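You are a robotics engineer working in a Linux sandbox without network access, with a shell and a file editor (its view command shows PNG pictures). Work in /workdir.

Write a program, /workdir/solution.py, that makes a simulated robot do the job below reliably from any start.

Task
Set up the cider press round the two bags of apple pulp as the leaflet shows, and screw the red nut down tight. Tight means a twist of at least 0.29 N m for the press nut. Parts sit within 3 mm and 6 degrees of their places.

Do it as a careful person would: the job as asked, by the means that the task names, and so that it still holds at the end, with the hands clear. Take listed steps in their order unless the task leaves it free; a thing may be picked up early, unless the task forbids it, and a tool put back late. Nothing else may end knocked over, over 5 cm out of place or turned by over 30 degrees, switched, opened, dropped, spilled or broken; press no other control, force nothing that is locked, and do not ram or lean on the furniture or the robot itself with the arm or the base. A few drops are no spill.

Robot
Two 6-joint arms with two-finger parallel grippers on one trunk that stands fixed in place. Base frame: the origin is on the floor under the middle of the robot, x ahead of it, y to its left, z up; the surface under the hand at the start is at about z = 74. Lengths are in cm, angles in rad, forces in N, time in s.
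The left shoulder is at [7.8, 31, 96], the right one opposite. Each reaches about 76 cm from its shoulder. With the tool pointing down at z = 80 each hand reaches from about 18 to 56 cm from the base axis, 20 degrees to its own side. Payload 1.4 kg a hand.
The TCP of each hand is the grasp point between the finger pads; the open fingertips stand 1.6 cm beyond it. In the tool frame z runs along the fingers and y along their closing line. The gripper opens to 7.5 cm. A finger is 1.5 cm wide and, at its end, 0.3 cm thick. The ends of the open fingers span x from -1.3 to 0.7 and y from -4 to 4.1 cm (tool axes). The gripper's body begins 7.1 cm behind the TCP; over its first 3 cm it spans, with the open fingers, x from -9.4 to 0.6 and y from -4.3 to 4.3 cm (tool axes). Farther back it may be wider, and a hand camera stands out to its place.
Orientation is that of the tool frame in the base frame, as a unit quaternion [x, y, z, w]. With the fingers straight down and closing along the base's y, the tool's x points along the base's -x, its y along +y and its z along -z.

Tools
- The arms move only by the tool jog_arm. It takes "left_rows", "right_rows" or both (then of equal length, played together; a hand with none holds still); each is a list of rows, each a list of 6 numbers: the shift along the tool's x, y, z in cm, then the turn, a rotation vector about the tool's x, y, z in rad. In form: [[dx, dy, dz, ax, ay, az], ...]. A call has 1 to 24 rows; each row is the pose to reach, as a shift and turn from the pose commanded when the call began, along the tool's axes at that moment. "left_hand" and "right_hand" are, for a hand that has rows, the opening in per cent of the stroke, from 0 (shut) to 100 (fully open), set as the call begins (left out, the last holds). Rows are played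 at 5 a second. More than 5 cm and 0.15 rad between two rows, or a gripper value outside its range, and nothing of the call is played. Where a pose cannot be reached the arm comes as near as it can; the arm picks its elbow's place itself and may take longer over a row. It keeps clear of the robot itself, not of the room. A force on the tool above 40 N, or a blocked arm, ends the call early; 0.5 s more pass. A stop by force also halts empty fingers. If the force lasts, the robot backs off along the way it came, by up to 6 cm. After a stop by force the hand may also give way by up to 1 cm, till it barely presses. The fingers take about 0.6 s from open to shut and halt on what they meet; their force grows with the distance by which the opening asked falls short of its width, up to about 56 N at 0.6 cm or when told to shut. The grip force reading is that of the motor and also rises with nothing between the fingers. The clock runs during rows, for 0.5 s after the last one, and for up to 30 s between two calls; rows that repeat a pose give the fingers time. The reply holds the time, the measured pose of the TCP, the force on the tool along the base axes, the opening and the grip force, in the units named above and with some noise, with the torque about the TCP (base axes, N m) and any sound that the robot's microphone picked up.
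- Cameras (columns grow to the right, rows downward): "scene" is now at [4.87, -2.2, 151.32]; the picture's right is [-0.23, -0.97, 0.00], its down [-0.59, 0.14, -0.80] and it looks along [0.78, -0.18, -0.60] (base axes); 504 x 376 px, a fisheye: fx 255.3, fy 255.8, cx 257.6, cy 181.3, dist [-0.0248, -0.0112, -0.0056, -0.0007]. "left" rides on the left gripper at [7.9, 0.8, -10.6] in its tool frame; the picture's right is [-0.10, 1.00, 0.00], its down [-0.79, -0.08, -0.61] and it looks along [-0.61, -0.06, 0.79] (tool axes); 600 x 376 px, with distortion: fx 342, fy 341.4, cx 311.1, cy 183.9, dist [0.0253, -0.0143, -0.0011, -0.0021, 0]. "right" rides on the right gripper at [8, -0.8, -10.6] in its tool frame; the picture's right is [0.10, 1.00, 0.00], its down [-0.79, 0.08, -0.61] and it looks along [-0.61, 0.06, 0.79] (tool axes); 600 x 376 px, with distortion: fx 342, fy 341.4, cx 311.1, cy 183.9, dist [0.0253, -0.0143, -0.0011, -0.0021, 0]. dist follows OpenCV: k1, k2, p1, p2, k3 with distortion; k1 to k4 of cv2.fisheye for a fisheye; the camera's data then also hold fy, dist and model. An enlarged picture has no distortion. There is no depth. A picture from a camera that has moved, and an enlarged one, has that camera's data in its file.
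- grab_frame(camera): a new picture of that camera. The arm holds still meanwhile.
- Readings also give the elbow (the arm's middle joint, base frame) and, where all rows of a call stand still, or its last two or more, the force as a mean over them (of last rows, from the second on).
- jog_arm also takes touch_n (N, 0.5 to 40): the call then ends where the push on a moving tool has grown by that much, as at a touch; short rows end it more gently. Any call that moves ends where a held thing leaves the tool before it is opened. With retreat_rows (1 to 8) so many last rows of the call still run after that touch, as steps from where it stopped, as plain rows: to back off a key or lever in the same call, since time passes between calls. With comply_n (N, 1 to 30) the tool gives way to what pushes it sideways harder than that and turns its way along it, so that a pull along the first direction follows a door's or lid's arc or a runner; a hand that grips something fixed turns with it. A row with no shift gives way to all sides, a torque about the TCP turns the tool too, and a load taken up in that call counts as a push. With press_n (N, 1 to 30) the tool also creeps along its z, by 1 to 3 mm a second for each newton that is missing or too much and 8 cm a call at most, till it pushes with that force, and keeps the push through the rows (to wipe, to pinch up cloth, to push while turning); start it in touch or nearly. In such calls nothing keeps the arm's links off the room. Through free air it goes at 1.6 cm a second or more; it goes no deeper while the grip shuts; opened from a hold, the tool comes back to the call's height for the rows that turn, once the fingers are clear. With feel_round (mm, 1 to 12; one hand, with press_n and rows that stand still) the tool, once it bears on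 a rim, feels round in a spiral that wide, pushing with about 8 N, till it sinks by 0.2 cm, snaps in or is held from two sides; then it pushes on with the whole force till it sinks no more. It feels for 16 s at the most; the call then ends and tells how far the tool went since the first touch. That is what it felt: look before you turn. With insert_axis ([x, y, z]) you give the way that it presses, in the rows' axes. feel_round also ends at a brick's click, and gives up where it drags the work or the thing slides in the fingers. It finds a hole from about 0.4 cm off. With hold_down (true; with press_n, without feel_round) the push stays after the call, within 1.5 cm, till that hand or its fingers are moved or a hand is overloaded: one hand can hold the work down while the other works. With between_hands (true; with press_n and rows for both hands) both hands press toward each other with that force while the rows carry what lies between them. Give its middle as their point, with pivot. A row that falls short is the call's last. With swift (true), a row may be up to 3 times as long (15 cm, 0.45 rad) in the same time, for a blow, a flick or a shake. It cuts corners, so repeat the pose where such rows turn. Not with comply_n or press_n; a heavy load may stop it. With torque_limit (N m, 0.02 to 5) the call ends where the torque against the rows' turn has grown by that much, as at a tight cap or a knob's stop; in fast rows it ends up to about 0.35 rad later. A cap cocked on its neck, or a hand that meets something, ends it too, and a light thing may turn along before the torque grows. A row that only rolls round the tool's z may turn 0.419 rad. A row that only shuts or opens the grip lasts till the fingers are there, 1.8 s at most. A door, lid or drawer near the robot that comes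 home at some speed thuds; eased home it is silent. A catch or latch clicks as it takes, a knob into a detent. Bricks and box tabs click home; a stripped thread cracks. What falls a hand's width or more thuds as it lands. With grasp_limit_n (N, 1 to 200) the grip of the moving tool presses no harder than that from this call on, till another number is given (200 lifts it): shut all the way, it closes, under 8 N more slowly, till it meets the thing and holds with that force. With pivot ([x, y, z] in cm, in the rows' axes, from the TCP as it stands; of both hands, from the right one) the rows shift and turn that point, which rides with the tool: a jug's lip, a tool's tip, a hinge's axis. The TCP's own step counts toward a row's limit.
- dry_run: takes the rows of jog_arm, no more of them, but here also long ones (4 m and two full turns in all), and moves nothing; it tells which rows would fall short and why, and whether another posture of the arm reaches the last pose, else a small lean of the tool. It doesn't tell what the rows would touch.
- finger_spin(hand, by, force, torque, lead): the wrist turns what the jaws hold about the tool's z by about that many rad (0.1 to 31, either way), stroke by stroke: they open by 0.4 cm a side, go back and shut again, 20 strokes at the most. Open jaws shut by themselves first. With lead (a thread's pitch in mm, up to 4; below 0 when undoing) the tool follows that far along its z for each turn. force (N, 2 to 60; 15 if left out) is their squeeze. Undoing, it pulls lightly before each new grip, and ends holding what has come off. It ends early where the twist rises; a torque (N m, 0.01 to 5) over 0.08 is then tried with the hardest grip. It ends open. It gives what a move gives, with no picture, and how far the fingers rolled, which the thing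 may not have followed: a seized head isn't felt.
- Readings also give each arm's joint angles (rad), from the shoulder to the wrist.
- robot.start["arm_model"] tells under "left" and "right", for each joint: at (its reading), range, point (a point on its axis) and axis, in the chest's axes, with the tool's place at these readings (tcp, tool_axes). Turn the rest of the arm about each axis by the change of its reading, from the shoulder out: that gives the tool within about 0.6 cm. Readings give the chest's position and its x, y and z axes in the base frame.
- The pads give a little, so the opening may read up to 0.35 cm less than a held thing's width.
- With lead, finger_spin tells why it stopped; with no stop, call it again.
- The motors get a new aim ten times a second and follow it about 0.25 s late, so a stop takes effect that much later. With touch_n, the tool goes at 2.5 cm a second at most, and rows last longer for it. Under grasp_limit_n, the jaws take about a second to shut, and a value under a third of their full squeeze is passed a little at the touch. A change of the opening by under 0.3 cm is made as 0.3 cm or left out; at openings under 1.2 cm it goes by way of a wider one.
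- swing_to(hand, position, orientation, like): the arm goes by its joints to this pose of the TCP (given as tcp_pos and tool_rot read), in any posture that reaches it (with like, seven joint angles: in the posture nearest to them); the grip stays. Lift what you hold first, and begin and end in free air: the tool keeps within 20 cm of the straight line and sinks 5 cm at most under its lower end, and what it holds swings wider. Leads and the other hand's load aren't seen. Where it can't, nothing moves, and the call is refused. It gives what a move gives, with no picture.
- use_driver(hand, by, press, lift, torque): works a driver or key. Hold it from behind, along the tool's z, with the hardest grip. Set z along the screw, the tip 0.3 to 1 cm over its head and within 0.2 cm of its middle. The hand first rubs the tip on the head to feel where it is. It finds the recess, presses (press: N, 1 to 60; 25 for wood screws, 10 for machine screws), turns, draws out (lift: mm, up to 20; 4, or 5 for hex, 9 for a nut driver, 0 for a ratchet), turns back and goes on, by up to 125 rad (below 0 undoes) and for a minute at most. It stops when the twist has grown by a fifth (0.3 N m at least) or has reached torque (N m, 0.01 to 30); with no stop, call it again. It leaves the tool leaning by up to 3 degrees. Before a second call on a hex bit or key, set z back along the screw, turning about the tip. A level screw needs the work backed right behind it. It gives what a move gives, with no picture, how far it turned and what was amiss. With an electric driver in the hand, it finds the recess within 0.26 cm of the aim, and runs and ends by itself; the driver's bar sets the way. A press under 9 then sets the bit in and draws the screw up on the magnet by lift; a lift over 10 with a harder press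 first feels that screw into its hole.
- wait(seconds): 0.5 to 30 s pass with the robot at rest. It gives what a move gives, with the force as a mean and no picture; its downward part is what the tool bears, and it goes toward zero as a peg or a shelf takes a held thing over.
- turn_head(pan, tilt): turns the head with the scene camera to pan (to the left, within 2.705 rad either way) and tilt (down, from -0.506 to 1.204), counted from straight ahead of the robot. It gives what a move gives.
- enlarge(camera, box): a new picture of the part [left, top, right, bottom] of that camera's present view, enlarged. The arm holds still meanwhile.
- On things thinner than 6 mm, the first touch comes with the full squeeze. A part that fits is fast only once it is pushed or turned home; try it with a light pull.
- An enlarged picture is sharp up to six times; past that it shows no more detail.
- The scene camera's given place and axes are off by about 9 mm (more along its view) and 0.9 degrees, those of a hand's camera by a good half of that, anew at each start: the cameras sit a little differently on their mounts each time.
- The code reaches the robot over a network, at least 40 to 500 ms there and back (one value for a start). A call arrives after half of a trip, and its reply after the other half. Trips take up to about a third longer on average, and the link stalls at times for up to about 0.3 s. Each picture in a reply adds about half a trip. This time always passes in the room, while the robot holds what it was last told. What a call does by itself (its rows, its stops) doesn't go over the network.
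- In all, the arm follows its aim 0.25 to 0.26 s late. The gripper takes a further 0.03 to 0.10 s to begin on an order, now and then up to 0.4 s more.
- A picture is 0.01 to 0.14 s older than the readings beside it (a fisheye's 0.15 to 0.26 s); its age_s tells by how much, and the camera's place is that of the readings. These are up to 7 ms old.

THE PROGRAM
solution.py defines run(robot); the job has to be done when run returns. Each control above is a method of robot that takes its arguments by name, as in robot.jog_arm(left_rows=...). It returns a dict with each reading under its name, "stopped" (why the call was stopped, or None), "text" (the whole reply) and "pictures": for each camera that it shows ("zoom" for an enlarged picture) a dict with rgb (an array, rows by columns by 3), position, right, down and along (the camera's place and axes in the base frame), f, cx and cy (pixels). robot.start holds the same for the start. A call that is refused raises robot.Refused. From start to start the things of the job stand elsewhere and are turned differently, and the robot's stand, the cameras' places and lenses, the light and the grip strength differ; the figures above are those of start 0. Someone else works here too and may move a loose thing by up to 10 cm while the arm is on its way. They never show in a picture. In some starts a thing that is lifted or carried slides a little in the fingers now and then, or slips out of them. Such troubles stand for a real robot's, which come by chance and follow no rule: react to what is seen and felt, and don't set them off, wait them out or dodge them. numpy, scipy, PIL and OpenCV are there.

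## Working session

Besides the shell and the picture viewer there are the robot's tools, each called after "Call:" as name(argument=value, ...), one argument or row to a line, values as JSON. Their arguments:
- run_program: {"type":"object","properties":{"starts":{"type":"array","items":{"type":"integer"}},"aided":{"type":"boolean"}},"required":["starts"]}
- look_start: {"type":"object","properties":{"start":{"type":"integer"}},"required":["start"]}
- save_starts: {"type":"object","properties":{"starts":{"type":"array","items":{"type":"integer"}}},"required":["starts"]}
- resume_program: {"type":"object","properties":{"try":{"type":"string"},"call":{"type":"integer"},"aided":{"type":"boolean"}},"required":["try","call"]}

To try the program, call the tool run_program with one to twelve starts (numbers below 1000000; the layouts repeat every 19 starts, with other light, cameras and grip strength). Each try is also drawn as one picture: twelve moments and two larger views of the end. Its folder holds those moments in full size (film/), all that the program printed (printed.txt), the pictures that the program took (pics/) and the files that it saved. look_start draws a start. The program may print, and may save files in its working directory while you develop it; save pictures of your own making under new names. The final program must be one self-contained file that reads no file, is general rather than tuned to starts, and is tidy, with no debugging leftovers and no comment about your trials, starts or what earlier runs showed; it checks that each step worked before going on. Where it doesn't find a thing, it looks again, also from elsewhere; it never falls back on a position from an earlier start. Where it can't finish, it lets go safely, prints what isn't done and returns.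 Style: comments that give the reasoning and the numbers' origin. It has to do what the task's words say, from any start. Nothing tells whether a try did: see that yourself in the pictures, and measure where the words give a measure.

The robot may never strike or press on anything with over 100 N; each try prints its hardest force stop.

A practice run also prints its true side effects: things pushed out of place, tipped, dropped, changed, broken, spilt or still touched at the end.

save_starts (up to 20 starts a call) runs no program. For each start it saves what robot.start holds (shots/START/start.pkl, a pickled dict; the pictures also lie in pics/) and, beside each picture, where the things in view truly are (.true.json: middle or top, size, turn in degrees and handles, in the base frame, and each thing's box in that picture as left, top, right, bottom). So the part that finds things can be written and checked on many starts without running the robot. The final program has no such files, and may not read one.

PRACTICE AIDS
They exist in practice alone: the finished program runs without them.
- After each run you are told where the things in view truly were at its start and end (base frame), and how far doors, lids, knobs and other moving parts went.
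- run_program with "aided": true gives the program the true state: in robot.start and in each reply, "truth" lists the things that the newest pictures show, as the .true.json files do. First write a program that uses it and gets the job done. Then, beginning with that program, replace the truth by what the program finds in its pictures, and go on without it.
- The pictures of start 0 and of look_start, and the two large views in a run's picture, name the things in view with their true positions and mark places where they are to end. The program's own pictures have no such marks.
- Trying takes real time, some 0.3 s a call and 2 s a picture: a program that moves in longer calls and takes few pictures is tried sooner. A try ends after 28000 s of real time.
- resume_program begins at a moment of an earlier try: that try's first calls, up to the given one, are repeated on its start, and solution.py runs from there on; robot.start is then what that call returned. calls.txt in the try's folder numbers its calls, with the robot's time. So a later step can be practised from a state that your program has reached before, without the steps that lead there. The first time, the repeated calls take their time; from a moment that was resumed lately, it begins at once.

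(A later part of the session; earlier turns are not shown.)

```bash
cd /workdir; cat src/h_work.py
```

```text
# --------------------------------------------------------------------------
# Taking a part and setting it into a place
# --------------------------------------------------------------------------

NEARLY = 1.0    # a part that is no farther than this from its place is shifted there without being taken out


def approach(bench, thing, grips):
    """Brings the open fingers close before a thing, and finds it from there.

    Tells whether the grip is still about as good as planned, now that the thing's pose is better known.
    """
    arm, kind, grip = grips.arm, thing.kind, grips.only([0])
    planned = pick_costs(grip, thing, bench.obstacles())[0]

    def target(back):
        return backed_off(thing.world @ grip.T[0], back)

    arm.intent = target(0)
    bench.travel(arm, arm.errors.joints_for(target(stand_off(kind))), min(grip.widths[0] + GAPE, STROKE))
    for back, extra in ((stand_off(kind), 0.3), (2.0, 0.08)):
        arm.move(target(back))
        arm.settle(target(back), 0.25)
        prior = np.c_[thing.doubt, spread((extra, extra, 0), (0, 0, 10 * extra), thing.world)]
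        if bench.look(arm, bench.grab(arm), thing, prior)[0] < 0.55:
            bench.phantoms.append(thing.world)
            thing.quality = 0.0
            raise Trouble(f"the {kind.name} isn't where it was seen")
        thing.quality = 1.0
        if back > 2 and pick_costs(grip, thing, bench.obstacles())[0] > planned + 4:
            return False
    return True


def grasp(bench, thing, grips):
    """Closes the fingers on the thing that they have approached; returns its pose in the hand."""
    arm, grip, width = grips.arm, grips.T[0], grips.widths[0]
    bench.changed = True
    for back, within in ((0.5, 0.15), (0.0, 0.1)):
        arm.move(backed_off(thing.world @ grip, back), 0.5)
        arm.settle(backed_off(thing.world @ grip, back), within, tries=3)
    hold = inv(arm.hand.T) @ thing.world
    arm.grip(0)
    if not -0.6 - 2 * grips.askew < arm.width - width < 0.6:
        thing.quality = 0.0
        arm.grip(min(width + GAPE, STROKE))
        withdraw(arm, stand_off(thing.kind))
        raise Trouble(f"the fingers didn't close on the {thing.kind.name}")
    # The pads square the part up and centre it; along their faces it stays as it was.
    return from_row(to_row(hold @ grip) * [1, 0, 1, 0, 1, 0]) @ inv(grip)


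def pick(bench, thing, grips, lift=3.0):
    """Takes a thing and lifts it."""
    arm = grips.arm
    thing.T = grasp(bench, thing, grips)
    thing.parent, thing.doubt, arm.held = arm.hand, None, thing
    arm.move(raised(arm.hand.T, lift), 0.6)


def withdraw(arm, distance):
    """Draws the open fingers back, slowly at first, as far as the joints allow."""
    way = np.array([backed_off(arm.hand.T, back) for back in np.linspace(0, distance, 7)])
    room = arm.leeway(way, arm.width)
    way = way[np.cumprod(room >= min(room[0] - 0.01, 0)) > 0]
    arm.move(way[:3][-1], 0.4)
    if len(way) > 3:
        arm.move(way[-1])
    arm.intent = None


def check_hold(bench, arm, askew=False):
    """Looks how the held thing lies in the fingers, and where the hand is."""
    thing = arm.held
    loose = 3 if thing.kind in (BAG, HOOP) else 1
    usual = spread((0.15, 0.04 * loose, 0.15), (0.5 * loose, 1.2 * loose, 0.5 * loose), thing.T, PAD)
    views = bench.grab(arm, thing)
    share, rest = (0, 0) if askew else bench.look(
        arm, views, thing, usual if thing.doubt is None else np.c_[thing.doubt, 0.4 * usual])
    if share < 0.6:
        # It has turned or slid between the pads, by however much.
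        turns = [np.zeros(3)] + [angle * axis for axis in np.eye(3) for angle in (-44, -33, -22, -11, 11, 22, 33, 44)]
        guesses = [shift(*PAD) @ turned(*turn) @ shift(*-PAD) @ thing.T for turn in turns]
        bench.choose(arm, views, thing, guesses, lambda T: spread((0.5, 0.15, 0.6), 4, T, PAD))
        share, rest = bench.look(arm, views, thing, spread(0.15, 2, thing.T, PAD))
    if share < 0.6:
        raise Trouble(f"the {thing.kind.name} isn't in the fingers as it was")
    if rest < 0.55:
        raise Trouble("the things round the hand aren't where they were seen")


def foot_of(arm):
    """The middle of the held thing's underside, in the hand's frame."""
    points = apply(arm.held.T, arm.held.kind.points)
    heights = points @ arm.hand.T[2, :3]
    return points[heights < heights.min() + 0.5].mean(0)


def lower(arm, target, end, entry, wiggles=()):
    """Creeps down from free air until the hand is `end` over the target or is held up; returns its height.

    The arm is soft: 4.5 mm more lag than in free air is a push of a few newtons. Held up
    by that, it rubs the part in ever wider circles (wiggles: each one's middle and radius) until it slips in.
    It steers only down to `entry`, from where the part is led.
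    """
    foot, wiggles = foot_of(arm), list(wiggles)
    miss = arm.miss(target, foot)
    start = height = aim = -miss[2]
    lag = 1.2       # as much as friction may swallow before the arm sets out
    while height > end:
        if height - aim < lag + 0.45:
            step = 0.25 if min(start - height, height - end) < 0.9 else 0.5
            aim -= step
            path = shift(z=aim)[None]
        elif wiggles and height > end + 0.55:
            step, (middle, radius) = np.inf, wiggles.pop(0)
            arm.trim[:2] += 0.5 * miss[:2]
            circle = middle + radius * rot(np.outer(np.linspace(0, 2 * np.pi, 9), EZ))[:, 0]
            path = shift(z=aim) @ pose(p=np.r_[circle, np.zeros((1, 3))])
        else:
            break
        arm.follow(arm.errors.joints_for(path @ target), 0.4)
        miss = arm.miss(target, foot)
        moved, height = height + miss[2], -miss[2]
        print("     %.2f %.2f lag %.2f" % (aim, height, height - aim), miss[:2], arm.force, "w" * (step > 9))
        if moved > 0.5 * step:
            lag = height - aim
            arm.trim[:2] += 0.7 * miss[:2] * (height > entry)
    return height


def seat(bench, arm, place):
    """Brings the held thing into a place, still holding it; returns the turn in which it will lie."""
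    thing, costs = arm.held, put_costs(present_grip(arm), place, bench.obstacles())[:, 0]
    if not np.isfinite(costs.min()):
        raise Trouble(f"the {thing.kind.name} is held so that it can't be set down there")
    nearly = place.error(thing)[0] < NEARLY and not place.led
    goal = place.turns[gap(place.world @ place.turns, thing.world)[1].argmin() if nearly else costs.argmin()]

    def target(offset=(0, 0, 0)):
        return place.world @ shift(*offset) @ goal @ inv(thing.T)

    def aim_at(offset, speed, aside=0.0):
        arm.move(target(offset), speed)
        arm.settle(target(offset), 0.15, foot_of(arm))
        check_hold(bench, arm)
        bias = shift(*aside * unit((thing.world - arm.camera.world)[:2, 3]))
        arm.settle(bias @ target(offset), 0.05, foot_of(arm), 8)
        return bias

    arm.intent = target()
    if not nearly:
        first, hover = place.way_in
        bench.travel(arm, arm.errors.joints_for(target(first)))
        arm.settle(target(first), 0.2, foot_of(arm))
        check_hold(bench, arm)
        bench.changed = True
        # Trays and the table differ by 4 mm, so a part that is only set down is lowered until it is felt to stand.
        end = -0.7 if place.base is None else place.drop + (-0.1 if place.led else 0.25)
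        # The wider circle lies towards the side that the part came from, so that a stave doesn't shove a bag.
        outward = place.world[:3, :3] @ (np.array(first) * [0.1, 0.1, 0])
        entry, wiggles = (hover[2] - 0.4, ((0, 0.4), (outward, 0.7))) if place.led else (-np.inf, ())
        # If it doesn't go in, it is tried a little nearer and farther, as the hand's camera judges that least well.
        for aside in (0, 0, 0.25, -0.25, 0.5, -0.5) if place.led else (0, 0.12, -0.12, 0.25):
            height = lower(arm, aim_at(hover, 0.6, aside) @ target(), end, entry, wiggles)
            if height < place.drop + (0.45 if place.base else 0.8):
                break
        else:
            arm.move(target(hover))
            raise Trouble(f"the {thing.kind.name} doesn't go down into its place")
    if place.base and not place.led:
        aim_at((0, 0, place.drop), 0.4)
    return goal


def let_go(bench, arm, thing):
    """Opens the fingers so far that they have as much room outside as they have to the thing."""
    # The command is eased to where the hand is, or the arm would spring when the fingers open.
    arm.follow([arm.q], 0.4)
    way = np.array([backed_off(arm.hand.T, distance) for distance in (0, 0.75, 1.5, 3.0)])
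    openings = np.minimum(arm.width + LET_GO + np.arange(0, 1.5, 0.2), STROKE)
    inside, outside = (np.array([clearance(arm, way, opening, bodies).min() for opening in openings])
                       for bodies in ([thing], bench.obstacles(thing)))
    arm.grip(openings[np.argmax(np.minimum(inside, np.minimum.accumulate(outside)) - 0.1 * openings)])
    if arm.held:
        thing.hang_on(None)
        thing.doubt, arm.held = spread(0.15, 1.5), None


def set_down(bench, arm):
    """Lowers the held thing onto whatever is under it, and lets go; the last resort."""
    height = apply(arm.held.world, arm.held.kind.points)[:, 2].min() - TABLE
    try:
        lower(arm, raised(arm.hand.T, -height), -0.7, -np.inf)
        let_go(bench, arm, arm.held)
        withdraw(arm, 5.0)
    except (Trouble, bench.robot.Refused) as trouble:
        print(f"Trouble: {trouble}")


def put(bench, arm, place):
    """Sets the held thing into a place, lets go, and looks where it has come to rest."""
    thing = arm.held
    goal = seat(bench, arm, place)
    let_go(bench, arm, thing)
    thing.T, thing.parent, place.thing = place.T @ goal, place.base, thing
    withdraw(arm, stand_off(thing.kind))
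    views = bench.grab(arm, thing)
    for prior in (spread((0.2, 0.2, 0.15), (1, 1, 2), thing.world), spread(0.7, 7)):
        if bench.look(arm, views, thing, prior)[0] > 0.6:
            return
    thing.quality = 0.0
    raise Trouble(f"the {thing.kind.name} didn't stay where it was put")


# --------------------------------------------------------------------------
# Moving the pan, and screwing the nut down
# --------------------------------------------------------------------------

WITHIN_REACH = 47.5     # with the spindle farther out than this, the places behind it can't be reached
TIGHT = 0.45            # N m; the task asks for 0.29, and the reading is only good to about 0.1


def way_to_draw(bench):
    """How far the pan should be drawn towards the robot, without its rim passing the table's edge."""
    beyond = max((inv(arm.errors.base(arm.errors.state)) @ bench.pan.T)[0, 3] for arm in bench.arms) - WITHIN_REACH
    return min(beyond + 2.5, bench.pan.T[0, 3] - 10.5 - bench.area[0, 0]) if beyond > 0 else 0.0


def draw_pan_near(bench):
    """Slides the pan towards the robot by its rim; pulled by the spindle, it would tip."""
    pan = bench.pan
    goal = shift(-way_to_draw(bench)) @ pan.T
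    options = []
    for arm in bench.arms:
        grips = all_grips(arm, PAN)
        site = (pan.T @ grips.T)[:, :2, 3] - pan.T[:2, 3]
        aside = np.abs(np.arctan2(site[:, 1], -site[:, 0]))     # pulled off its middle, it swings round
        options.append(grips.plus(5 * aside + pick_costs(grips, pan, bench.obstacles())
                                  + pick_costs(grips, Node(goal, kind=PAN), bench.obstacles(pan))))
    grips = min(options, key=lambda grips: grips.cost)
    if not np.isfinite(grips.cost):
        raise Trouble("no hand can draw the pan near")
    if not approach(bench, pan, grips):
        return
    arm, hold = grips.arm, grasp(bench, pan, grips)
    target = shift(goal[0, 3] - pan.T[0, 3]) @ arm.hand.T
    arm.move(target, 0.5)
    # The arm gives by some 6 cm before the pan follows; at 9 cm, about 25 N, something is in the way.
    while arm.miss(target, PAD)[0] < -0.5 and arm.trim[0] > -9:
        arm.trim[:2] += arm.miss(target, PAD)[:2].clip((-2, -0.5), (2, 0.5))
        arm.follow([arm.errors.joints_for(target)], 0.4)
    arm.trim[:2] = 0
    moved = arm.hand.T @ hold
    pan.T = flat(*moved[:2, 3], TABLE, yaw_of(moved))
    let_go(bench, arm, pan)
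    withdraw(arm, 5.0)
    bench.survey()


def best_stroke(bench, nut):
    """The grip on the nut that allows the longest turn clockwise, and that turn (rad)."""
    angles = rad(np.arange(0, 201, 10))
    turned_nut = nut.world @ pose(rot(-angles[:, None] * EZ))
    options = []
    for arm in bench.arms:
        grips = all_grips(arm, NUT)
        grips = grips.plus(pick_costs(grips, nut, bench.obstacles()))
        if len(grips.T):
            T = turned_nut @ grips.T[:, None]
            free = arm.leeway(T, STROKE) > 0.07
            free &= arm.leeway(backed_off(T, stand_off(NUT)), STROKE) > 0.03
            arcs = angles[np.cumprod(free, axis=1).sum(1).clip(1) - 1]
            idle = np.abs(arm.q - arm.rest).max() < 0.1     # changing hands takes time
            costs = 0.3 * grips.costs - np.minimum(arcs, np.pi) + 0.5 * idle
            k = costs.argmin()
            options.append((costs[k], grips.only([k]), min(arcs[k], np.pi)))
    if not options or min(options, key=lambda option: option[0])[2] < 0.3:
        raise Trouble("no hand can turn the nut")
    return min(options, key=lambda option: option[0])[1:]


def turn_nut(bench, nut):
    """Gives the nut one stroke; returns by how much it turned (rad), and the twist at the end."""
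    grips, arc = best_stroke(bench, nut)
    if not approach(bench, nut, grips):
        return 0.0, False
    grasp(bench, nut, grips)
    arm, hold = grips.arm, inv(grips.arm.hand.T) @ nut.world
    start, angle, before, twist = nut.world, 0.0, arm.moment[2], 0.0
    for goal in np.linspace(0, arc, int(arc / 0.55) + 2)[1:]:
        # A light push makes the thread take, and lets the hand follow the nut down.
        sunk = (arm.hand.T @ hold)[2, 3] - start[2, 3] - 0.35
        path = shift(z=sunk) @ start @ pose(rot(-np.linspace(angle, goal, 5)[1:, None] * EZ)) @ inv(hold)
        arm.follow(arm.errors.joints_for(path), 1.0, torque_limit=TIGHT)
        angle, twist = goal, arm.moment[2] - before
        print("   turn %.2f" % goal, arm.miss(path[-1], hold[:3, 3]), arm.force, arm.moment, arm.reply["stopped"])
        if arm.reply["stopped"] or twist > 0.7:
            break
    now = arm.hand.T @ hold
    nut.place(shift(z=now[2, 3] - start[2, 3]) @ start @ flat(yaw=yaw_of(inv(start) @ now)))
    nut.doubt, stopped = spread((0.03, 0.03, 0.15), (0.3, 0.3, 4)), arm.reply["stopped"] or twist > 0.7
    let_go(bench, arm, nut)
    withdraw(arm, stand_off(NUT))
    return -wrap(yaw_of(inv(start) @ now) + np.pi / 2) + np.pi / 2, bool(stopped)
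```

```bash
cd /workdir; cat src/i_job.py
```

```text
# --------------------------------------------------------------------------
# The job
# --------------------------------------------------------------------------

TRIES = 5       # for each part


class Job:
    """Works through the leaflet. After any trouble it takes stock and goes on from what it then sees."""

    def __init__(self, robot):
        self.bench = Bench(robot)
        self.steps = leaflet_steps(self.bench.pan)
        self.tight, self.draws = False, 0

    def do(self):
        self.persist(self.prepare)
        for step in self.steps:
            # The far places come first, as the hand has to reach over the near ones.
            for place in sorted(step, key=lambda place: -place.world[0, 3]):
                self.persist(self.fill, place)
        self.persist(self.tighten)

    def persist(self, action, *arguments):
        for tries_left in range(TRIES - 1, -1, -1):
            try:
                if tries_left < TRIES - 1:
                    self.recover()
                return action(*arguments)
            except (Trouble, self.bench.robot.Refused) as trouble:
                print(f"Trouble: {trouble}")
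                if not tries_left:
                    raise

    def recover(self):
        bench = self.bench
        for arm in bench.arms:
            if arm.intent is not None:
                arm.shunned.append(arm.intent)
            arm.intent = None
            if arm.held and arm.width < arm.held.kind.widths.min() - 0.6:
                bench.phantoms.append(arm.held.world)
                bench.forget(arm.held)      # it has slipped out; the survey looks for it
                arm.held = None
        bench.survey()
        if all(arm.calibrated for arm in bench.arms):
            bench.hunt()

    def prepare(self):
        bench = self.bench
        if bench.fence is None:
            bench.survey()
        for arm in bench.arms:
            if not arm.calibrated:
                bench.calibrate(arm)
        bench.hunt()    # a part that isn't known would be run into

    def fill(self, place):
        """Gets a part into a place, by way of a resting place if need be, and puts it right if it sits off."""
        bench = self.bench
        for _ in range(14):
            if place.filled():
                return
            held = [arm.held for arm in bench.arms if arm.held]
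            astray = [place.thing] if place.thing and place.thing.parent is bench.pan else []
            things = held or astray or bench.loose(place.kind)
            if not things:
                raise Trouble(f"a {place.kind.name} is missing")
            cost, thing, grips, goal = plan(bench, place, things)
            # A far pan leaves room before it to pass the bags from hand to hand; all else needs it near.
            if not held and self.draws < 3 and way_to_draw(bench) > 1.5 and (place.kind is not BAG or cost > AWKWARD):
                self.draws += 1
                draw_pan_near(bench)
                continue
            if not np.isfinite(cost):
                raise Trouble(f"no hand can bring a {place.kind.name} to its place")
            print("plan", place.kind.name, grips.arm.name, "%.1f %.1f" % (cost, grips.cost), grips.askew, thing.world[:3, 3], "->", goal and goal.world[:3, 3], goal is place)
            if thing.quality < SURE and bench.changed:
                bench.survey()      # with fewer things in the way, a doubtful one shows better
                continue
            if not held:
                if not approach(bench, thing, grips):
                    continue
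                nearly = goal is place and not place.led and place.error(thing)[0] < NEARLY - 0.3
                pick(bench, thing, grips, place.drop if nearly else 3.0)
                if grips.askew:
                    check_hold(bench, grips.arm, askew=True)
                    continue
            put(bench, grips.arm, goal)
            print("  placed", place.kind.name, "%.2f cm %.1f deg" % tuple(np.multiply(goal.error(thing), [1, 57.3])))
            place.leeway += 0.04 * bool(astray)     # what won't sit better after a few tries has to do
        raise Trouble(f"the {place.kind.name} doesn't get into its place")

    def tighten(self):
        place = self.steps[-1][0]
        self.fill(place)
        nut = place.thing
        for _ in range(40):
            angle, stopped = turn_nut(self.bench, nut)
            print("stroke %.2f" % angle, stopped, nut.T[:3, 3])
            if stopped and angle < 0.3:
                self.tight = True
                return
        raise Trouble("the nut doesn't get tight")

    def leave(self, arm):
        """Empties a hand and takes it out of the way."""
        bench = self.bench
        if arm.held:
            spot = resting_place(bench, arm.held, [present_grip(arm)])[2]
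            if spot:
                put(bench, arm, spot)
            else:
                set_down(bench, arm)
        bench.park(arm)

    def undone(self):
        kinds = [place.kind.name for step in self.steps for place in step if not place.filled()]
        return [f"{kinds.count(name)} x {name} not in place" for name in dict.fromkeys(kinds)] \
            + ["the nut isn't tight"] * (not self.tight)


def run(robot):
    job = Job(robot)
    try:
        job.do()
    except (Trouble, robot.Refused) as trouble:
        print(f"Giving up: {trouble}")
    for arm in sorted(job.bench.arms, key=lambda arm: arm.held is None):
        try:
            job.leave(arm)
        except (Trouble, robot.Refused) as trouble:
            print(f"Trouble: {trouble}")
            if arm.held:
                set_down(job.bench, arm)
    print("Not done: " + "; ".join(job.undone()) if job.undone() else "The press is set up and the nut is tight.")
```

```bash
cd /workdir; cat src/e_arm.py
```

```text
# --------------------------------------------------------------------------
# The arms. Link lengths and joint ranges are those of robot.start["arm_model"];
# the gripper's form is fitted to pictures of it.
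# --------------------------------------------------------------------------

LINKS = np.array([26.4, 25.22, 7.4, 6.3])   # upper arm, forearm, wrist, and the motor square to that
ELBOW_BEND = 0.2403                         # the elbow's reading with the arm straight
WRIST_POINT = np.array([-4.4, 0, -16.62])   # where the last two axes meet, in the tool's frame
DOWN = np.diag([-1.0, 1.0, -1.0])
# The elbow stays bent: in a straighter arm the force reckoned from the motors runs wild.
RANGES = np.array([[-2.58, 3.02], [-1.536, 2.059], [0.46, 3.054], [-1.536, 1.536], [0.035, 3.107], [-2.059, 2.059]])
STROKE = 7.5

# A finger's sections from the tip back: z, the far and the near x, the inner face's y at both, the outer y
FINGER = np.array([[1.59, -0.44, 0.61, 0.0, 0.0, 0.267], [0.4, -1.54, 0.61, 0.0, 0.0, 0.479],
                   [-1.1, -2.91, 0.61, 0.084, 0.03, 0.745], [-2.6, -4.25, 0.61, 0.174, 0.047, 1.35],
                   [-4.1, -6.45, 0.61, 0.44, 0.13, 2.01], [-5.3, -9.3, 0.78, 0.2, 0.22, 2.29]])


def finger_shape(side):
    s = Shape(0.15)
    z, far, near, inner_far, inner_near, outer = FINGER.T
    rings = np.transpose([[far, side * inner_far, z], [near, side * inner_near, z],
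                          [near, side * outer, z], [far, side * outer, z]], (2, 0, 1))
    for a, b in zip(rings, rings[1:]):
        s.hull([a, b])
        back, flank = unit(np.cross(EY, b[0] - a[0])), unit(np.cross(EX, b[2] - a[2]))
        s.line(a[0], b[0], -side * EY, back * np.sign(back[2]))
        s.line(a[1], b[1], -side * EY, EX, crease=False)
        s.line(a[2], b[2], flank * np.sign(side * flank[1]), EX, crease=False)
    s.line(*rings[0, :2], -side * EY, EZ)
    s.line(*rings[0, 1:3], EX, EZ)
    return s.hull(list(itertools.product((-9.4, 0.7), (0.2 * side, 2.4 * side), (-5.3, -7.1)))).finish(13)


def finger_balls():
    """Balls (x, y, z, radius) that fill a finger."""
    balls = []
    for z in np.r_[1.45:-2.7:-0.55, -3.2:-6.5:-1.0]:
        _, far, near, inner, _, outer = (np.interp(-z, -FINGER[:, 0], column) for column in FINGER.T)
        r = (outer - inner) / 2
        xs = np.linspace(far + 0.6 * r, near - 0.8 * r, int((near - far) / max(0.55, 1.3 * r)) + 2)
        balls += [(x, inner + r, z, r + 0.05 * (1.45 - z)) for x in xs]     # more margin away from the tip
    return np.array(balls)


FINGER_SHAPES = {side: finger_shape(side) for side in (1, -1)}
PALM_SHAPE = Shape().box((-9.4, -4.3, -8.7), (0.7, 4.3, -6.2), edges=None).finish(14)
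FINGER_BALLS = finger_balls()
CAMERA_MIDDLE = np.array([8.9, 0.9, -12.0])     # on the left hand; the right one is its mirror image
# Palm, motor and camera stalk, each with about 0.5 cm of margin, and the camera
BODY_BALLS = np.array([(x, y, -7.5, 1.9) for x in np.linspace(-8.4, -0.4, 6) for y in np.linspace(-3.2, 3.2, 5)]
                      + [(-4.4, 0, z, 3.5) for z in (-10.5, -13)] + [(-8.4, y, -9.7, 1.9) for y in (-2.5, 0, 2.5)]
                      + [(x, 0.06 * (x + 4.4), -12.2, 1.35) for x in np.arange(-0.5, 7, 1.0)] + [(*CAMERA_MIDDLE, 2.2)])


def wrist_shape(side):
    """What else of a hand may hide things from the scene camera: the motor, the camera's stalk and the camera."""
    s = Shape().cylinder(3.1, -19.5, -8.4, frame=shift(WRIST_POINT[0]), rims=())
    s.box((0, -0.7, -13), (12.5, 0.7, -11.5), frame=shift(WRIST_POINT[0]) @ turned(about_z=3.3 * side), edges=None)
    return s.box((-1.25,) * 3, (1.25,) * 3, frame=shift(*CAMERA_MIDDLE * [1, side, 1]) @ turned(0, -37.5, 0),
                 edges=None).finish(24)


def gripper_balls(side, widths):
    """For each opening, the balls that fill a hand."""
    fingers = FINGER_BALLS + np.multiply.outer(widths, [[0, 0.5, 0, 0]])
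    body = np.broadcast_to(BODY_BALLS * [1, side, 1, 1], (len(widths),) + BODY_BALLS.shape)
    return np.concatenate([fingers, fingers * [1, -1, 1, 1], body], 1)


def shoulder(side):
    return np.array([6.0, 30.0 * side, 96.0])


def arm_points(side, q):
    """The elbow, the forearm's end, the wrist point, and the middle of the motor that sticks out from there."""
    slopes = np.cumsum(q[..., 1:4] + [0, -ELBOW_BEND, ELBOW_BEND], axis=-1)[..., [0, 1, 2, 2], None] - np.c_[[0, 0, 0, np.pi / 2]]
    points = 2 * EX + np.cumsum(LINKS[:, None] * (np.sin(slopes) * EX + np.cos(slopes) * EZ), axis=-2)
    return apply(pose(rot(-side * q[..., :1] * EZ), shoulder(side)), points)


def forward(side, q):
    """The tool's pose for joint angles (the six real ones of the seven that are read)."""
    R = rot(-side * q[..., :1] * EZ) @ rot((q[..., 1:4].sum(-1, keepdims=True) - np.pi) * EY) \
        @ rot(side * (q[..., 4:5] - np.pi / 2) * EX) @ DOWN @ rot(-side * q[..., 5:] * EZ)
    return pose(R, arm_points(side, q)[..., 2, :] - R @ WRIST_POINT)


def inverse(side, T):
    """Joint angles for a tool pose; out of reach, the elbow comes out straight, and so out of range."""
    wrist = T[..., :3, 3] + T[..., :3, :3] @ WRIST_POINT - shoulder(side)
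    azimuth = np.arctan2(wrist[..., 1], wrist[..., 0])
    R = rot(-azimuth[..., None] * EZ) @ T[..., :3, :3]
    slope = np.arctan2(R[..., 0, 2], R[..., 2, 2]) % (2 * np.pi)
    ahead = np.sin(slope)[..., None] * R[..., 2, :] - np.cos(slope)[..., None] * R[..., 0, :]
    r = np.hypot(wrist[..., 0], wrist[..., 1]) - 2 - LINKS[2] * np.sin(slope)
    z = wrist[..., 2] - LINKS[2] * np.cos(slope)
    upper, fore = LINKS[:2]
    bend = np.arccos(((r * r + z * z - upper ** 2 - fore ** 2) / (2 * upper * fore)).clip(-1, 1))
    lift = np.arctan2(r, z) - np.arctan2(fore * np.sin(bend), upper + fore * np.cos(bend))
    return np.stack([-side * azimuth, lift, bend + ELBOW_BEND, slope - lift - bend - ELBOW_BEND,
                     np.pi / 2 + side * np.arcsin(R[..., 1, 2].clip(-1, 1)),
                     -side * np.arctan2(ahead[..., 1], -ahead[..., 0])], -1)


def slack(side, q, width):
    """How far (rad) the nearest joint is from the end of its range, or the hand from the robot's keep-clear zone.

    The zone and the balls that stay out of it are fitted to the answers of dry_run, to about 0.4 cm.
    15 cm count as 1 rad.
    """
    # x, y, z, radius, and the share of the opening by which the ball moves along y
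    half = np.array([(0, -0.1, 0.7, 3.4, 0.5), (-0.1, 0.9, -5.5, 4.2, 0.5), (-6.2, -0.3, -5.9, 5.5, 0.5),
                     (-9.7, 3.9, -9.3, 3.2, 0)])
    balls = np.vstack([half, half * [1, -1, 1, 1, -1], (9.1, 0.9 * side, -12.2, 3.9, 0)])
    x, y, z = np.moveaxis(apply(forward(side, q), balls[:, :3] + np.multiply.outer(width, np.outer(balls[:, 4], EY))), -1, 0)
    plate = np.linalg.norm(np.maximum([x - 14, np.abs(y) - 42, np.abs(z - 82.4) - 2.7], 0), axis=0)
    column = np.linalg.norm([x - 6, np.abs(y) - 30, np.maximum(z - 97.3, 0)], axis=0) - 3.7
    free = (np.minimum(plate, column) - balls[:, 3]).min(-1)
    return np.minimum(np.minimum(q - RANGES[:, 0], RANGES[:, 1] - q).min(-1), (free - 0.25) / 15)


def tool_pose(p, yaw=0.0, pitch=0.0, roll=0.0):
    """The fingers down, then rolled sideways, pitched forward and turned left (degrees)."""
    return shift(*p) @ turned(0, 0, yaw) @ turned(0, -pitch, 0) @ turned(roll, 0, 0) @ pose(DOWN)


class Trouble(Exception):
    """A step didn't go as it should."""


class Errors:
    """How the true tool differs from the one that is read; a Kalman filter learns it from pictures.

    The state: an offset for each joint, its sag for each cm of lever, the arm's pose
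    in the scene camera's world, and a small rest that holds only near where it was seen.
    """

    SIGMAS = np.r_[0.02, 0.025, 0.03, 0.05, 0.05, 0.05, 0, 4e-4, 6e-4, 2e-3, 2e-3, 2e-3,
                   0.9, 0.9, 0.6, 0.006, 0.006, 0.016, 0.12, 0.12, 0.12, 0.004, 0.004, 0.004]
    MIDDLE = shift(40, 0, TABLE)

    def __init__(self, side):
        self.side, self.state, self.covariance = side, np.zeros(24), np.diag(self.SIGMAS ** 2)

    def offsets(self, q, state):
        nudged = q[..., None, :] + 1e-3 * np.r_[np.zeros((1, 6)), np.eye(6)]
        heights = forward(self.side, nudged)[..., 2, :] @ [-3, 0, -9, 1]    # of the gripper's middle
        return state[..., :6] + state[..., 6:12] * (heights[..., 1:] - heights[..., :1]) / 1e-3

    def base(self, state):
        return self.MIDDLE @ from_row(state[..., 12:18]) @ inv(self.MIDDLE)

    def true_pose(self, q, state=None):
        state = self.state if state is None else state
        return self.base(state) @ forward(self.side, q + self.offsets(q, state)) @ from_row(state[..., 18:])

    def joints_for(self, T):
        """The readings at which the tool truly is at T."""
        q = inverse(self.side, inv(self.base(self.state)) @ T @ inv(from_row(self.state[18:])))
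        return q - self.offsets(q, self.state)

    def fade(self, distance, angle):
        keep = np.r_[np.ones(18), np.full(6, np.exp(-distance / 20 - angle / 0.8))]
        self.state = self.state * keep
        self.covariance = self.covariance * np.outer(keep, keep) + np.diag((1 - keep ** 2) * self.SIGMAS ** 2)

    def prior(self, q):
        """The covariance of the tool's pose, and how that pose follows the state."""
        J = to_row(inv(self.true_pose(q)) @ self.true_pose(q, self.state + 1e-5 * np.eye(24))).T / 1e-5
        return J @ self.covariance @ J.T + np.diag(np.r_[np.full(3, 0.03), np.full(3, 0.0015)] ** 2), J

    def learn(self, q, T, covariance):
        """Takes in a fit of the tool's pose that was made under this filter's prior."""
        before, J = self.prior(q)
        gain = self.covariance @ J.T @ np.linalg.inv(before)
        self.covariance = self.covariance - gain @ (before - covariance) @ gain.T
        expected, start = self.true_pose(q), self.state
        wanted = J @ gain @ to_row(inv(expected) @ T)
        self.state = start + gain @ to_row(inv(expected) @ T)
        # A large first step isn't quite linear; the rest of it is made up.
        self.state += gain @ (wanted - to_row(inv(expected) @ self.true_pose(q)))


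class Arm:
    """One arm: where its hand truly is, and moves to true poses."""

    def __init__(self, robot, name):
        self.robot, self.name, self.side = robot, name, 1 if name == "left" else -1
        self.errors, self.hand, self.held = Errors(self.side), Node(np.eye(4)), None
        self.fingers = [Node(np.eye(4), self.hand, FINGER_SHAPES[side]) for side in (1, -1)]
        self.parts = self.fingers + [Node(np.eye(4), self.hand, PALM_SHAPE)]
        self.read, self.calibrated = None, False
        self.take_in(robot.start)
        self.mount = inv(self.read) @ camera_pose(robot.start["pictures"][name])    # as it is said to be
        self.camera = Node(self.mount, self.hand)
        self.aim = self.read            # the pose last commanded, from which rows count
        self.adrift = True              # whether that pose is only guessed, as at the start and after a stop
        self.trim = np.zeros(6)         # what the command is ahead by, against friction and load
        self.intent = None              # the pose at which it is about to take or to leave a part
        self.shunned = []               # such poses at which something went wrong
        self.rest = self.errors.joints_for(tool_pose((22, 47 * self.side, 100), yaw=45 * self.side))

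    def take_in(self, reply):
        def reading(key):
            return np.array(reply[f"{self.name}_{key}"], float)

        read = pose(Rotation.from_quat(reading("tool_rot")).as_matrix(), reading("tcp_pos"))
        if self.read is not None:
            self.errors.fade(*gap(self.read, read))
        self.read, self.q, self.reply = read, inverse(self.side, read), reply
        self.width, self.force, self.moment = float(reading("gripper_width")), reading("force"), reading("moment")
        self.hand.T = self.errors.true_pose(self.q)
        for finger, side in zip(self.fingers, (1, -1)):
            finger.T = shift(y=side * self.width / 2)

    def bulk(self):
        """The wrist and the links as bodies, roughly."""
        joints = np.vstack([shoulder(self.side), apply(self.errors.base(self.errors.state), arm_points(self.side, self.q))])
        bodies = [Node(self.hand.T, shape=wrist_shape(self.side))]
        for a, b in zip(joints, joints[1:]):
            z, length = unit(b - a), np.linalg.norm(b - a)
            x = unit(np.cross(z, [0.1, 1, 0]))
            bodies.append(Node(pose(np.c_[x, np.cross(z, x), z], a),
                               shape=Shape().cylinder(3.0, -3, length + 3, rims=()).finish(length + 6)))
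        return bodies

    def leeway(self, T, width):
        return slack(self.side, self.errors.joints_for(T), width)

    def command(self, q):
        T = forward(self.side, q)
        return pose(rot(self.trim[3:]) @ T[..., :3, :3], T[..., :3, 3] + self.trim[:3])

    def jog(self, poses, opening=None, **options):
        """Plays commanded poses as rows. A stop is Trouble, unless the options ask for stops."""
        if opening is not None:
            options[f"{self.name}_hand"] = float(np.clip(100 * opening / STROKE, 0, 100))
        rows = to_row(inv(self.aim) @ np.array(poses))
        self.take_in(self.robot.jog_arm(**{f"{self.name}_rows": rows.tolist()}, **options))
        stopped = self.reply["stopped"]
        if "out of reach" in self.reply["text"]:
            self.aim, self.adrift = self.read, True
            raise Trouble(f"the {self.name} arm fell short")
        self.aim, self.adrift = (self.read, True) if stopped else (poses[-1], self.adrift)
        if stopped and not {"touch_n", "torque_limit", "press_n"} & set(options):
            raise Trouble(f"the {self.name} arm was stopped: {stopped}")

    def follow(self, path, speed=3.0, opening=None, **options):
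        """Goes through joint angles at up to `speed` cm a row, easing in and out so that the arm doesn't swing."""
        corners = np.vstack([inverse(self.side, self.untrimmed_aim()), path])
        along = np.linspace(0, len(corners) - 1, 24 * len(corners))
        dense = np.column_stack([np.interp(along, np.arange(len(corners)), joint) for joint in corners.T])
        T = forward(self.side, dense)
        distance, angle = gap(T[:-1], T[1:])
        effort = np.r_[0, np.cumsum(np.maximum(distance / speed, angle / min(0.11, 0.06 * speed)) + 1e-9)]
        marks = np.linspace(0, effort[-1], int(effort[-1] / 17) + 2)
        for first, last in zip(marks, marks[1:]):
            count = int(last - first + min(5, 1.5 + 1.5 * np.sqrt((last - first) * speed)))
            pace = np.minimum(np.minimum(np.arange(count) + 0.5, count - np.arange(count) - 0.5), 4)
            at = first + (last - first) * np.cumsum(pace) / pace.sum()
            rows = self.command(np.column_stack([np.interp(at, effort, joint) for joint in dense.T]))
            self.jog(rows, opening, **options)
            opening = None
            if self.reply["stopped"]:
                break

    def swing_home(self):
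        """Of all moves, only this one names its pose outright; so it makes the commanded pose known again."""
        home = forward(self.side, self.rest)
        self.take_in(self.robot.swing_to(hand=self.name, position=home[:3, 3].tolist(),
                                         orientation=Rotation.from_matrix(home[:3, :3]).as_quat().tolist(),
                                         like=self.reply[f"{self.name}_joint angles"]))
        self.aim, self.adrift, self.trim = home, False, np.zeros(6)

    def untrimmed_aim(self):
        return pose(rot(-self.trim[3:]) @ self.aim[:3, :3], self.aim[:3, 3] - self.trim[:3])

    def move(self, T, speed=0.8):
        """A straight move to a true pose."""
        distance, angle = gap(self.hand.T, T)
        count = int(distance / 1.5 + angle / 0.1) + 1
        path = self.errors.joints_for(between(self.hand.T, T, (np.arange(count) + 1) / count))
        if slack(self.side, path, self.width).min() < -0.03:
            raise Trouble(f"the {self.name} arm can't reach there")
        self.follow(path, speed)

    def miss(self, T, point):
        """What the hand lacks to T: the shift of a point of it and the turn, along the world's axes."""
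        return np.r_[(T - self.hand.T)[:3] @ np.r_[point, 1], rot_vector(T[:3, :3] @ self.hand.T[:3, :3].T)]

    def settle(self, T, within=0.1, point=PAD, tries=5):
        """Trims the command until a point of the hand is where it would be at T; heights count half."""
        for _ in range(tries):
            miss = self.miss(T, point)
            askew = np.linalg.norm(miss[3:]) > 0.017
            if np.linalg.norm(miss[:3] * [1, 1, 0.5]) < within and not askew:
                break
            self.trim += self.miss(T, np.zeros(3)) if askew else np.r_[miss[:3], 0, 0, 0]
            self.trim = self.trim.clip(-np.repeat([2.0, 0.08], 3), np.repeat([2.0, 0.08], 3))
            self.follow([self.errors.joints_for(T)], 0.4)

    def grip(self, opening):
        self.jog([self.aim], opening)
```

```bash
cd /workdir; cat src/g_bench.py
```

```text
# --------------------------------------------------------------------------
# What is where: kept up to date from the scene camera and the hands' cameras
# --------------------------------------------------------------------------

class Bench:
    """The robot and the things before it. The world is the scene camera's, levelled on the pan."""

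    def __init__(self, robot):
        self.robot = robot
        self.arms = [Arm(robot, "left"), Arm(robot, "right")]
        self.eye = self.view = self.fence = self.area = None
        self.pan = Node(np.eye(4), kind=PAN)
        self.things, self.phantoms = [], []
        self.changed = True     # whether anything was moved since the last panorama

    def obstacles(self, *ignored):
        known = [BASE_PLATE] + ([self.fence, self.pan] + self.things if self.fence else [])
        return [body for body in known if body not in ignored + tuple(arm.held for arm in self.arms)]

    def travel(self, arm, q, opening=None):
        """Takes an arm to joint angles by a free way, after the other has made room."""
        for other in self.arms:
            if other is not arm and q is not arm.rest:
                self.park(other)
        width = arm.width if opening is None else max(arm.width, opening)
        bodies = self.obstacles()
        up, down = (way_up(arm, end, width, bodies) for end in (arm.q, q))
        across = find_path(arm, up[-1], down[-1], width, bodies)
        if len(up) > 1:
            arm.follow(up[1:], 1.5)
        arm.trim = arm.trim * (arm.held is not None) * np.r_[EZ, 0, 0, 0]
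        for corner in across:
            arm.follow([corner], opening=opening)
        if len(down) > 1:
            arm.settle(arm.errors.true_pose(down[-1]), 0.3)
            arm.follow(down[-2::-1], 1.2)

    def park(self, arm):
        if np.abs(arm.q - arm.rest).max() > 0.1:
            self.travel(arm, arm.rest)
        if arm.adrift:
            arm.swing_home()

    def zoom(self, centre, half):
        """An enlargement of the scene camera's view, about these tangents of the viewing angles."""
        box = fisheye_box(self.robot.start["pictures"]["scene"], centre - half, centre + half)
        return self.robot.enlarge(camera="scene", box=box)["pictures"]["zoom"]

    def panorama(self):
        """The whole table in eight enlargements, with both arms out of the way."""
        for arm in self.arms:
            self.park(arm)
        if self.eye is None:
            self.robot.turn_head(pan=0.0, tilt=1.0)
        tiles = [self.zoom(np.array(centre), 0.225) for centre in itertools.product((-0.6, -0.2, 0.2, 0.6), (-0.2, 0.22))]
        picture = stitch(tiles, (-0.81, -0.41), (0.81, 0.43))
        self.eye = self.eye or Node(camera_pose(picture))
        self.view, self.changed = View(picture, self.eye), False
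        return self.view

    def ground(self):
        view = self.panorama() if self.changed else self.view
        return Ground(view, self.obstacles(), self.area)

    def survey(self):
        """Checks the loose and the doubtful things against a new panorama, and looks for those that are missing."""
        view = self.panorama()
        self.relocate_pan(view)
        for thing in self.loose() + [thing for thing in self.things if thing.parent is self.pan and not thing.quality]:
            others = [body for body in [self.pan] + self.things if body is not thing]
            probe = Node(thing.world, kind=thing.kind)
            prior = spread(0.3, 5) if thing.parent else spread((0.15, 0.15, 0), (0, 0, 2), probe.T)
            share, count = agreement([settle(view, probe, others, prior)])
            if thing.parent and share > 0.6:
                thing.place(probe.T)
                thing.quality, thing.doubt = 1.0, prior
            elif thing.quality < SURE or (count > 25 and share < 0.5):
                self.forget(thing)
        finder = Finder(view, [self.pan] + self.things, self.phantoms, WORK_AREA)
        self.things += finder.accept(SURE)
        self.fence = find_fence(view, self.pan, self.things)
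        if self.area is None:
            # The table reaches at least as far as the parts on it do, and the trays a little farther.
            points = np.vstack([apply(thing.world, thing.kind.points)[:, :2] for thing in [self.pan] + self.things])
            self.area = np.array([points.min(0) - 2, points.max(0) + 2])
            self.area[0, 0] = table_edge(view, self.pan, points[:, 0].min()) + 1
        if not self.phantoms:       # while nothing has misled the hands, a part that half shows will be standing
            self.things += finder.accept(LIKELY, self.on_table)
        self.find(view, True, LIKELY)

    def find(self, view, fallen, least):
        area = self.area + [[-3, -12], [8, 12]]     # a part may have been moved, or have toppled
        self.things += Finder(view, [self.pan] + self.things, self.phantoms, area, fallen).accept(least, self.on_table)

    def forget(self, thing):
        self.things.remove(thing)
        thing.parent = None

    def on_table(self, thing):
        """Whether a thing is near the others, and not a drawing on the leaflet."""
        x, y = thing.T[:2, 3]
        behind = self.view.on_level(self.view.project(thing.T[None, :3, 3]), TABLE + 1)
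        return x > self.area[0, 0] - 3 and self.area[0, 1] - 12 < y < self.area[1, 1] + 12 \
            and self.fence.shape.distance(behind)[0] > 0

    def complete(self):
        return len(self.things) == sum(kind.count for kind in KINDS)

    def hunt(self):
        """Looks from the hands' cameras, at each tray and before and behind the pan, for what the head doesn't see."""
        for (ahead, aside, turn), arm in itertools.product(((0, 30, -30), (0, 38, 30), (16, 8, 0), (-10, 8, 0)), self.arms):
            if self.complete() or any(arm.held for arm in self.arms):
                break
            picture = self.peer(arm, self.pan.T[:3, 3] + [ahead, aside * arm.side, 3], STROKE, turn * arm.side, 0, 0)
            view = picture and View(picture, arm.camera)
            if view and self.look(arm, [view])[1] > 0.55:
                for fallen in (False, True):
                    self.find(view, fallen, SURE)

    def loose(self, kind=None):
        """The things that are neither in the press nor in a hand."""
        return [thing for thing in self.things if thing.parent is None and kind in (None, thing.kind)]

    def pan_stands(self, view):
        """Whether the pan is still where it is thought to be."""
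        probe = Node(self.pan.T, kind=PAN)
        outline = settle(view, probe, self.things, spread((0.3, 0.3, 0), (0, 0, 1.5)))
        return agreement([outline])[0] > 0.65 and gap(probe.T, self.pan.T)[0] < 0.3

    def relocate_pan(self, view):
        start, first = self.pan.T, self.pan.doubt is None
        if not first:
            outline = settle(view, self.pan, self.things, spread((0.3, 0.3, 0), (0, 0, 1.5)))
            if agreement([outline])[0] > 0.7:
                return face_pan(view, self.pan, self.things)
        if not find_pan(view, self.pan, self.things, level_camera=first):
            self.pan.T = start
            raise Trouble("the pan isn't to be seen")
        self.pan.doubt = spread((0.04, 0.04, 0), (0, 0, 0.15))

    def overlook(self, thing):
        """An enlarged view of a thing from the head."""
        seen = (inv(self.eye.T) @ thing.world)[:3, 3]
        return View(self.zoom(seen[:2] / seen[2], 0.17), self.eye)

    def grab(self, arm, thing=None):
        """A view of the hand's camera; and one of a thing from the head, as the first hardly tells its distance."""
        views = [View(self.robot.grab_frame(camera=arm.name)["pictures"][arm.name], arm.camera)]
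        return views + [self.overlook(thing)] if thing else views

    def look(self, arm, views, focus=None, prior=None):
        """Fits the hand's pose, and one thing's within a prior, to the views.

        Returns the share of that thing's outline which is found, and the same for all the rest.
        """
        bodies = [self.pan] + self.things + arm.parts
        eye = arm.camera.world[:3, 3]
        around = [body for body in [self.pan] + self.things
                  if body is not focus and np.linalg.norm(body.world[:3, 3] - eye) < 45]
        priors = {arm.hand: root(arm.errors.prior(arm.q)[0]), **{body: body.doubt for body in around}}
        if focus:
            priors[focus] = focus.doubt if prior is None else prior
        means = {node: node.T for node in priors}

        def outlines(things, views):
            return [Outline(view, thing, bodies + arm.bulk() * (view.camera is self.eye))
                    for view in views for thing in things]

        for scale in (1, 0.35) if np.abs(priors[arm.hand][3:]).max() > 0.015 else (1,):
            search(outlines(around, views[:1]), arm.hand, scale * priors[arm.hand], 800)
        for scale in (1, 0.3) if focus else ():
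            search(outlines([focus], views), focus, scale * priors[focus], 800)
        own, others = outlines([focus] * bool(focus), views), outlines(around, views[:1])
        covariances = refine(own + others + outlines(arm.fingers + around, views[1:]), priors, means)
        # The arm's bulk is only roughly known, so what the head fails to see doesn't count against the thing.
        share = max(share * min(count / 20, 1) for share, count in (agreement(own), agreement(own[:1])))
        rest, count = agreement(others)
        rest = rest if count > 40 else share
        self.note(arm, views, focus, share, rest, means, covariances)
        if rest > 0.55:
            arm.errors.learn(arm.q, arm.hand.T, covariances[arm.hand])
        elif count > 40:    # perhaps the hand is farther off than the filter thinks possible
            arm.errors.covariance += np.diag(0.15 * Errors.SIGMAS) ** 2
        arm.hand.T = arm.errors.true_pose(arm.q)
        for node in around + [focus] * bool(focus):
            if node is focus and share > 0.55:
                node.doubt = root(covariances[node] + np.diag(np.repeat([0.025, rad(0.3)], 3) ** 2))
            elif node is not self.pan or rest <= 0.55:
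                node.T = means[node]
        return share, rest

    def choose(self, arm, views, thing, guesses, prior):
        """Fits a thing from each of several guesses, and leaves it where most of its outline is found."""
        bodies, fits = [self.pan] + self.things + arm.parts, []
        for thing.T in guesses:
            for scale in (1, 0.3):
                outlines = [Outline(view, thing, bodies + arm.bulk() * (view.camera is self.eye)) for view in views]
                search(outlines, thing, scale * prior(thing.T), 300)
            refine(outlines, {thing: prior(thing.T)})
            share, count = agreement(outlines)
            fits.append(((share - 0.5) * np.sqrt(count), thing.T))
        thing.T = max(fits, key=lambda fit: fit[0])[1]

    def note(self, *args):
        pass

    def peer(self, arm, target, opening, turn, pitch, roll):
        """A picture of a point from the hand's camera, at about these angles; None where the arm can't get there."""
        heading = np.degrees(np.arctan2(*(target - shoulder(arm.side))[1::-1]))
        # The point is to lie some 30 cm before the camera, in the part of the picture above the fingers.
        T = np.array([tool_pose(target, heading + turn, pitch + more, roll) @ shift(5, 0, -back)
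                      for more in (0, 12, 24, 36) for back in (24, 21, 18)])
        good = (arm.leeway(T, STROKE) > 0.12) & (clearance(arm, T, STROKE, self.obstacles()) >= FAR)
        if not good.any():
            return None
        self.travel(arm, arm.errors.joints_for(T[good.argmax()]), opening)
        arm.take_in(self.robot.wait(seconds=0.7))
        return self.robot.grab_frame(camera=arm.name)["pictures"][arm.name]

    def calibrate(self, arm):
        """Learns the arm's errors from views of the pan, and the camera's mount from its own fingers."""
        shots, arm.errors = [], Errors(arm.side)
        arm.take_in(arm.reply)
        for opening_and_angles in ((2.5, 0, 30, 0), (5.0, 25, 12, 15), (3.5, -25, 20, -15)):
            picture = self.peer(arm, self.pan.T[:3, 3] + 4 * EZ, *opening_and_angles)
            if picture:
                shots.append((picture, arm.width))
                self.fit_mount(arm, shots)
                self.look(arm, [View(picture, arm.camera)])
        # Had the pan been moved meanwhile, that would have passed for an error of the arm.
        self.park(arm)
        if not self.pan_stands(self.overlook(self.pan)):
            raise Trouble("the pan has been moved")
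        arm.calibrated = True

    def fit_mount(self, arm, shots):
        hand = Node(np.eye(4))
        camera, prior = Node(arm.camera.T, hand), spread((0.4, 0.4, 0.9), 0.3)
        rigs = [(View(picture, camera), [Node(shift(y=side * width / 2), hand, FINGER_SHAPES[side]) for side in (1, -1)])
                for picture, width in shots]

        def outlines():
            return [Outline(view, finger, fingers) for view, fingers in rigs for finger in fingers]

        for scale in (1.1, 0.6, 0.2) if len(shots) == 1 else (0.2,):
            search(outlines(), camera, scale * prior)
        refine(outlines(), {camera: prior}, {camera: arm.mount})
        arm.camera.T = camera.T
```

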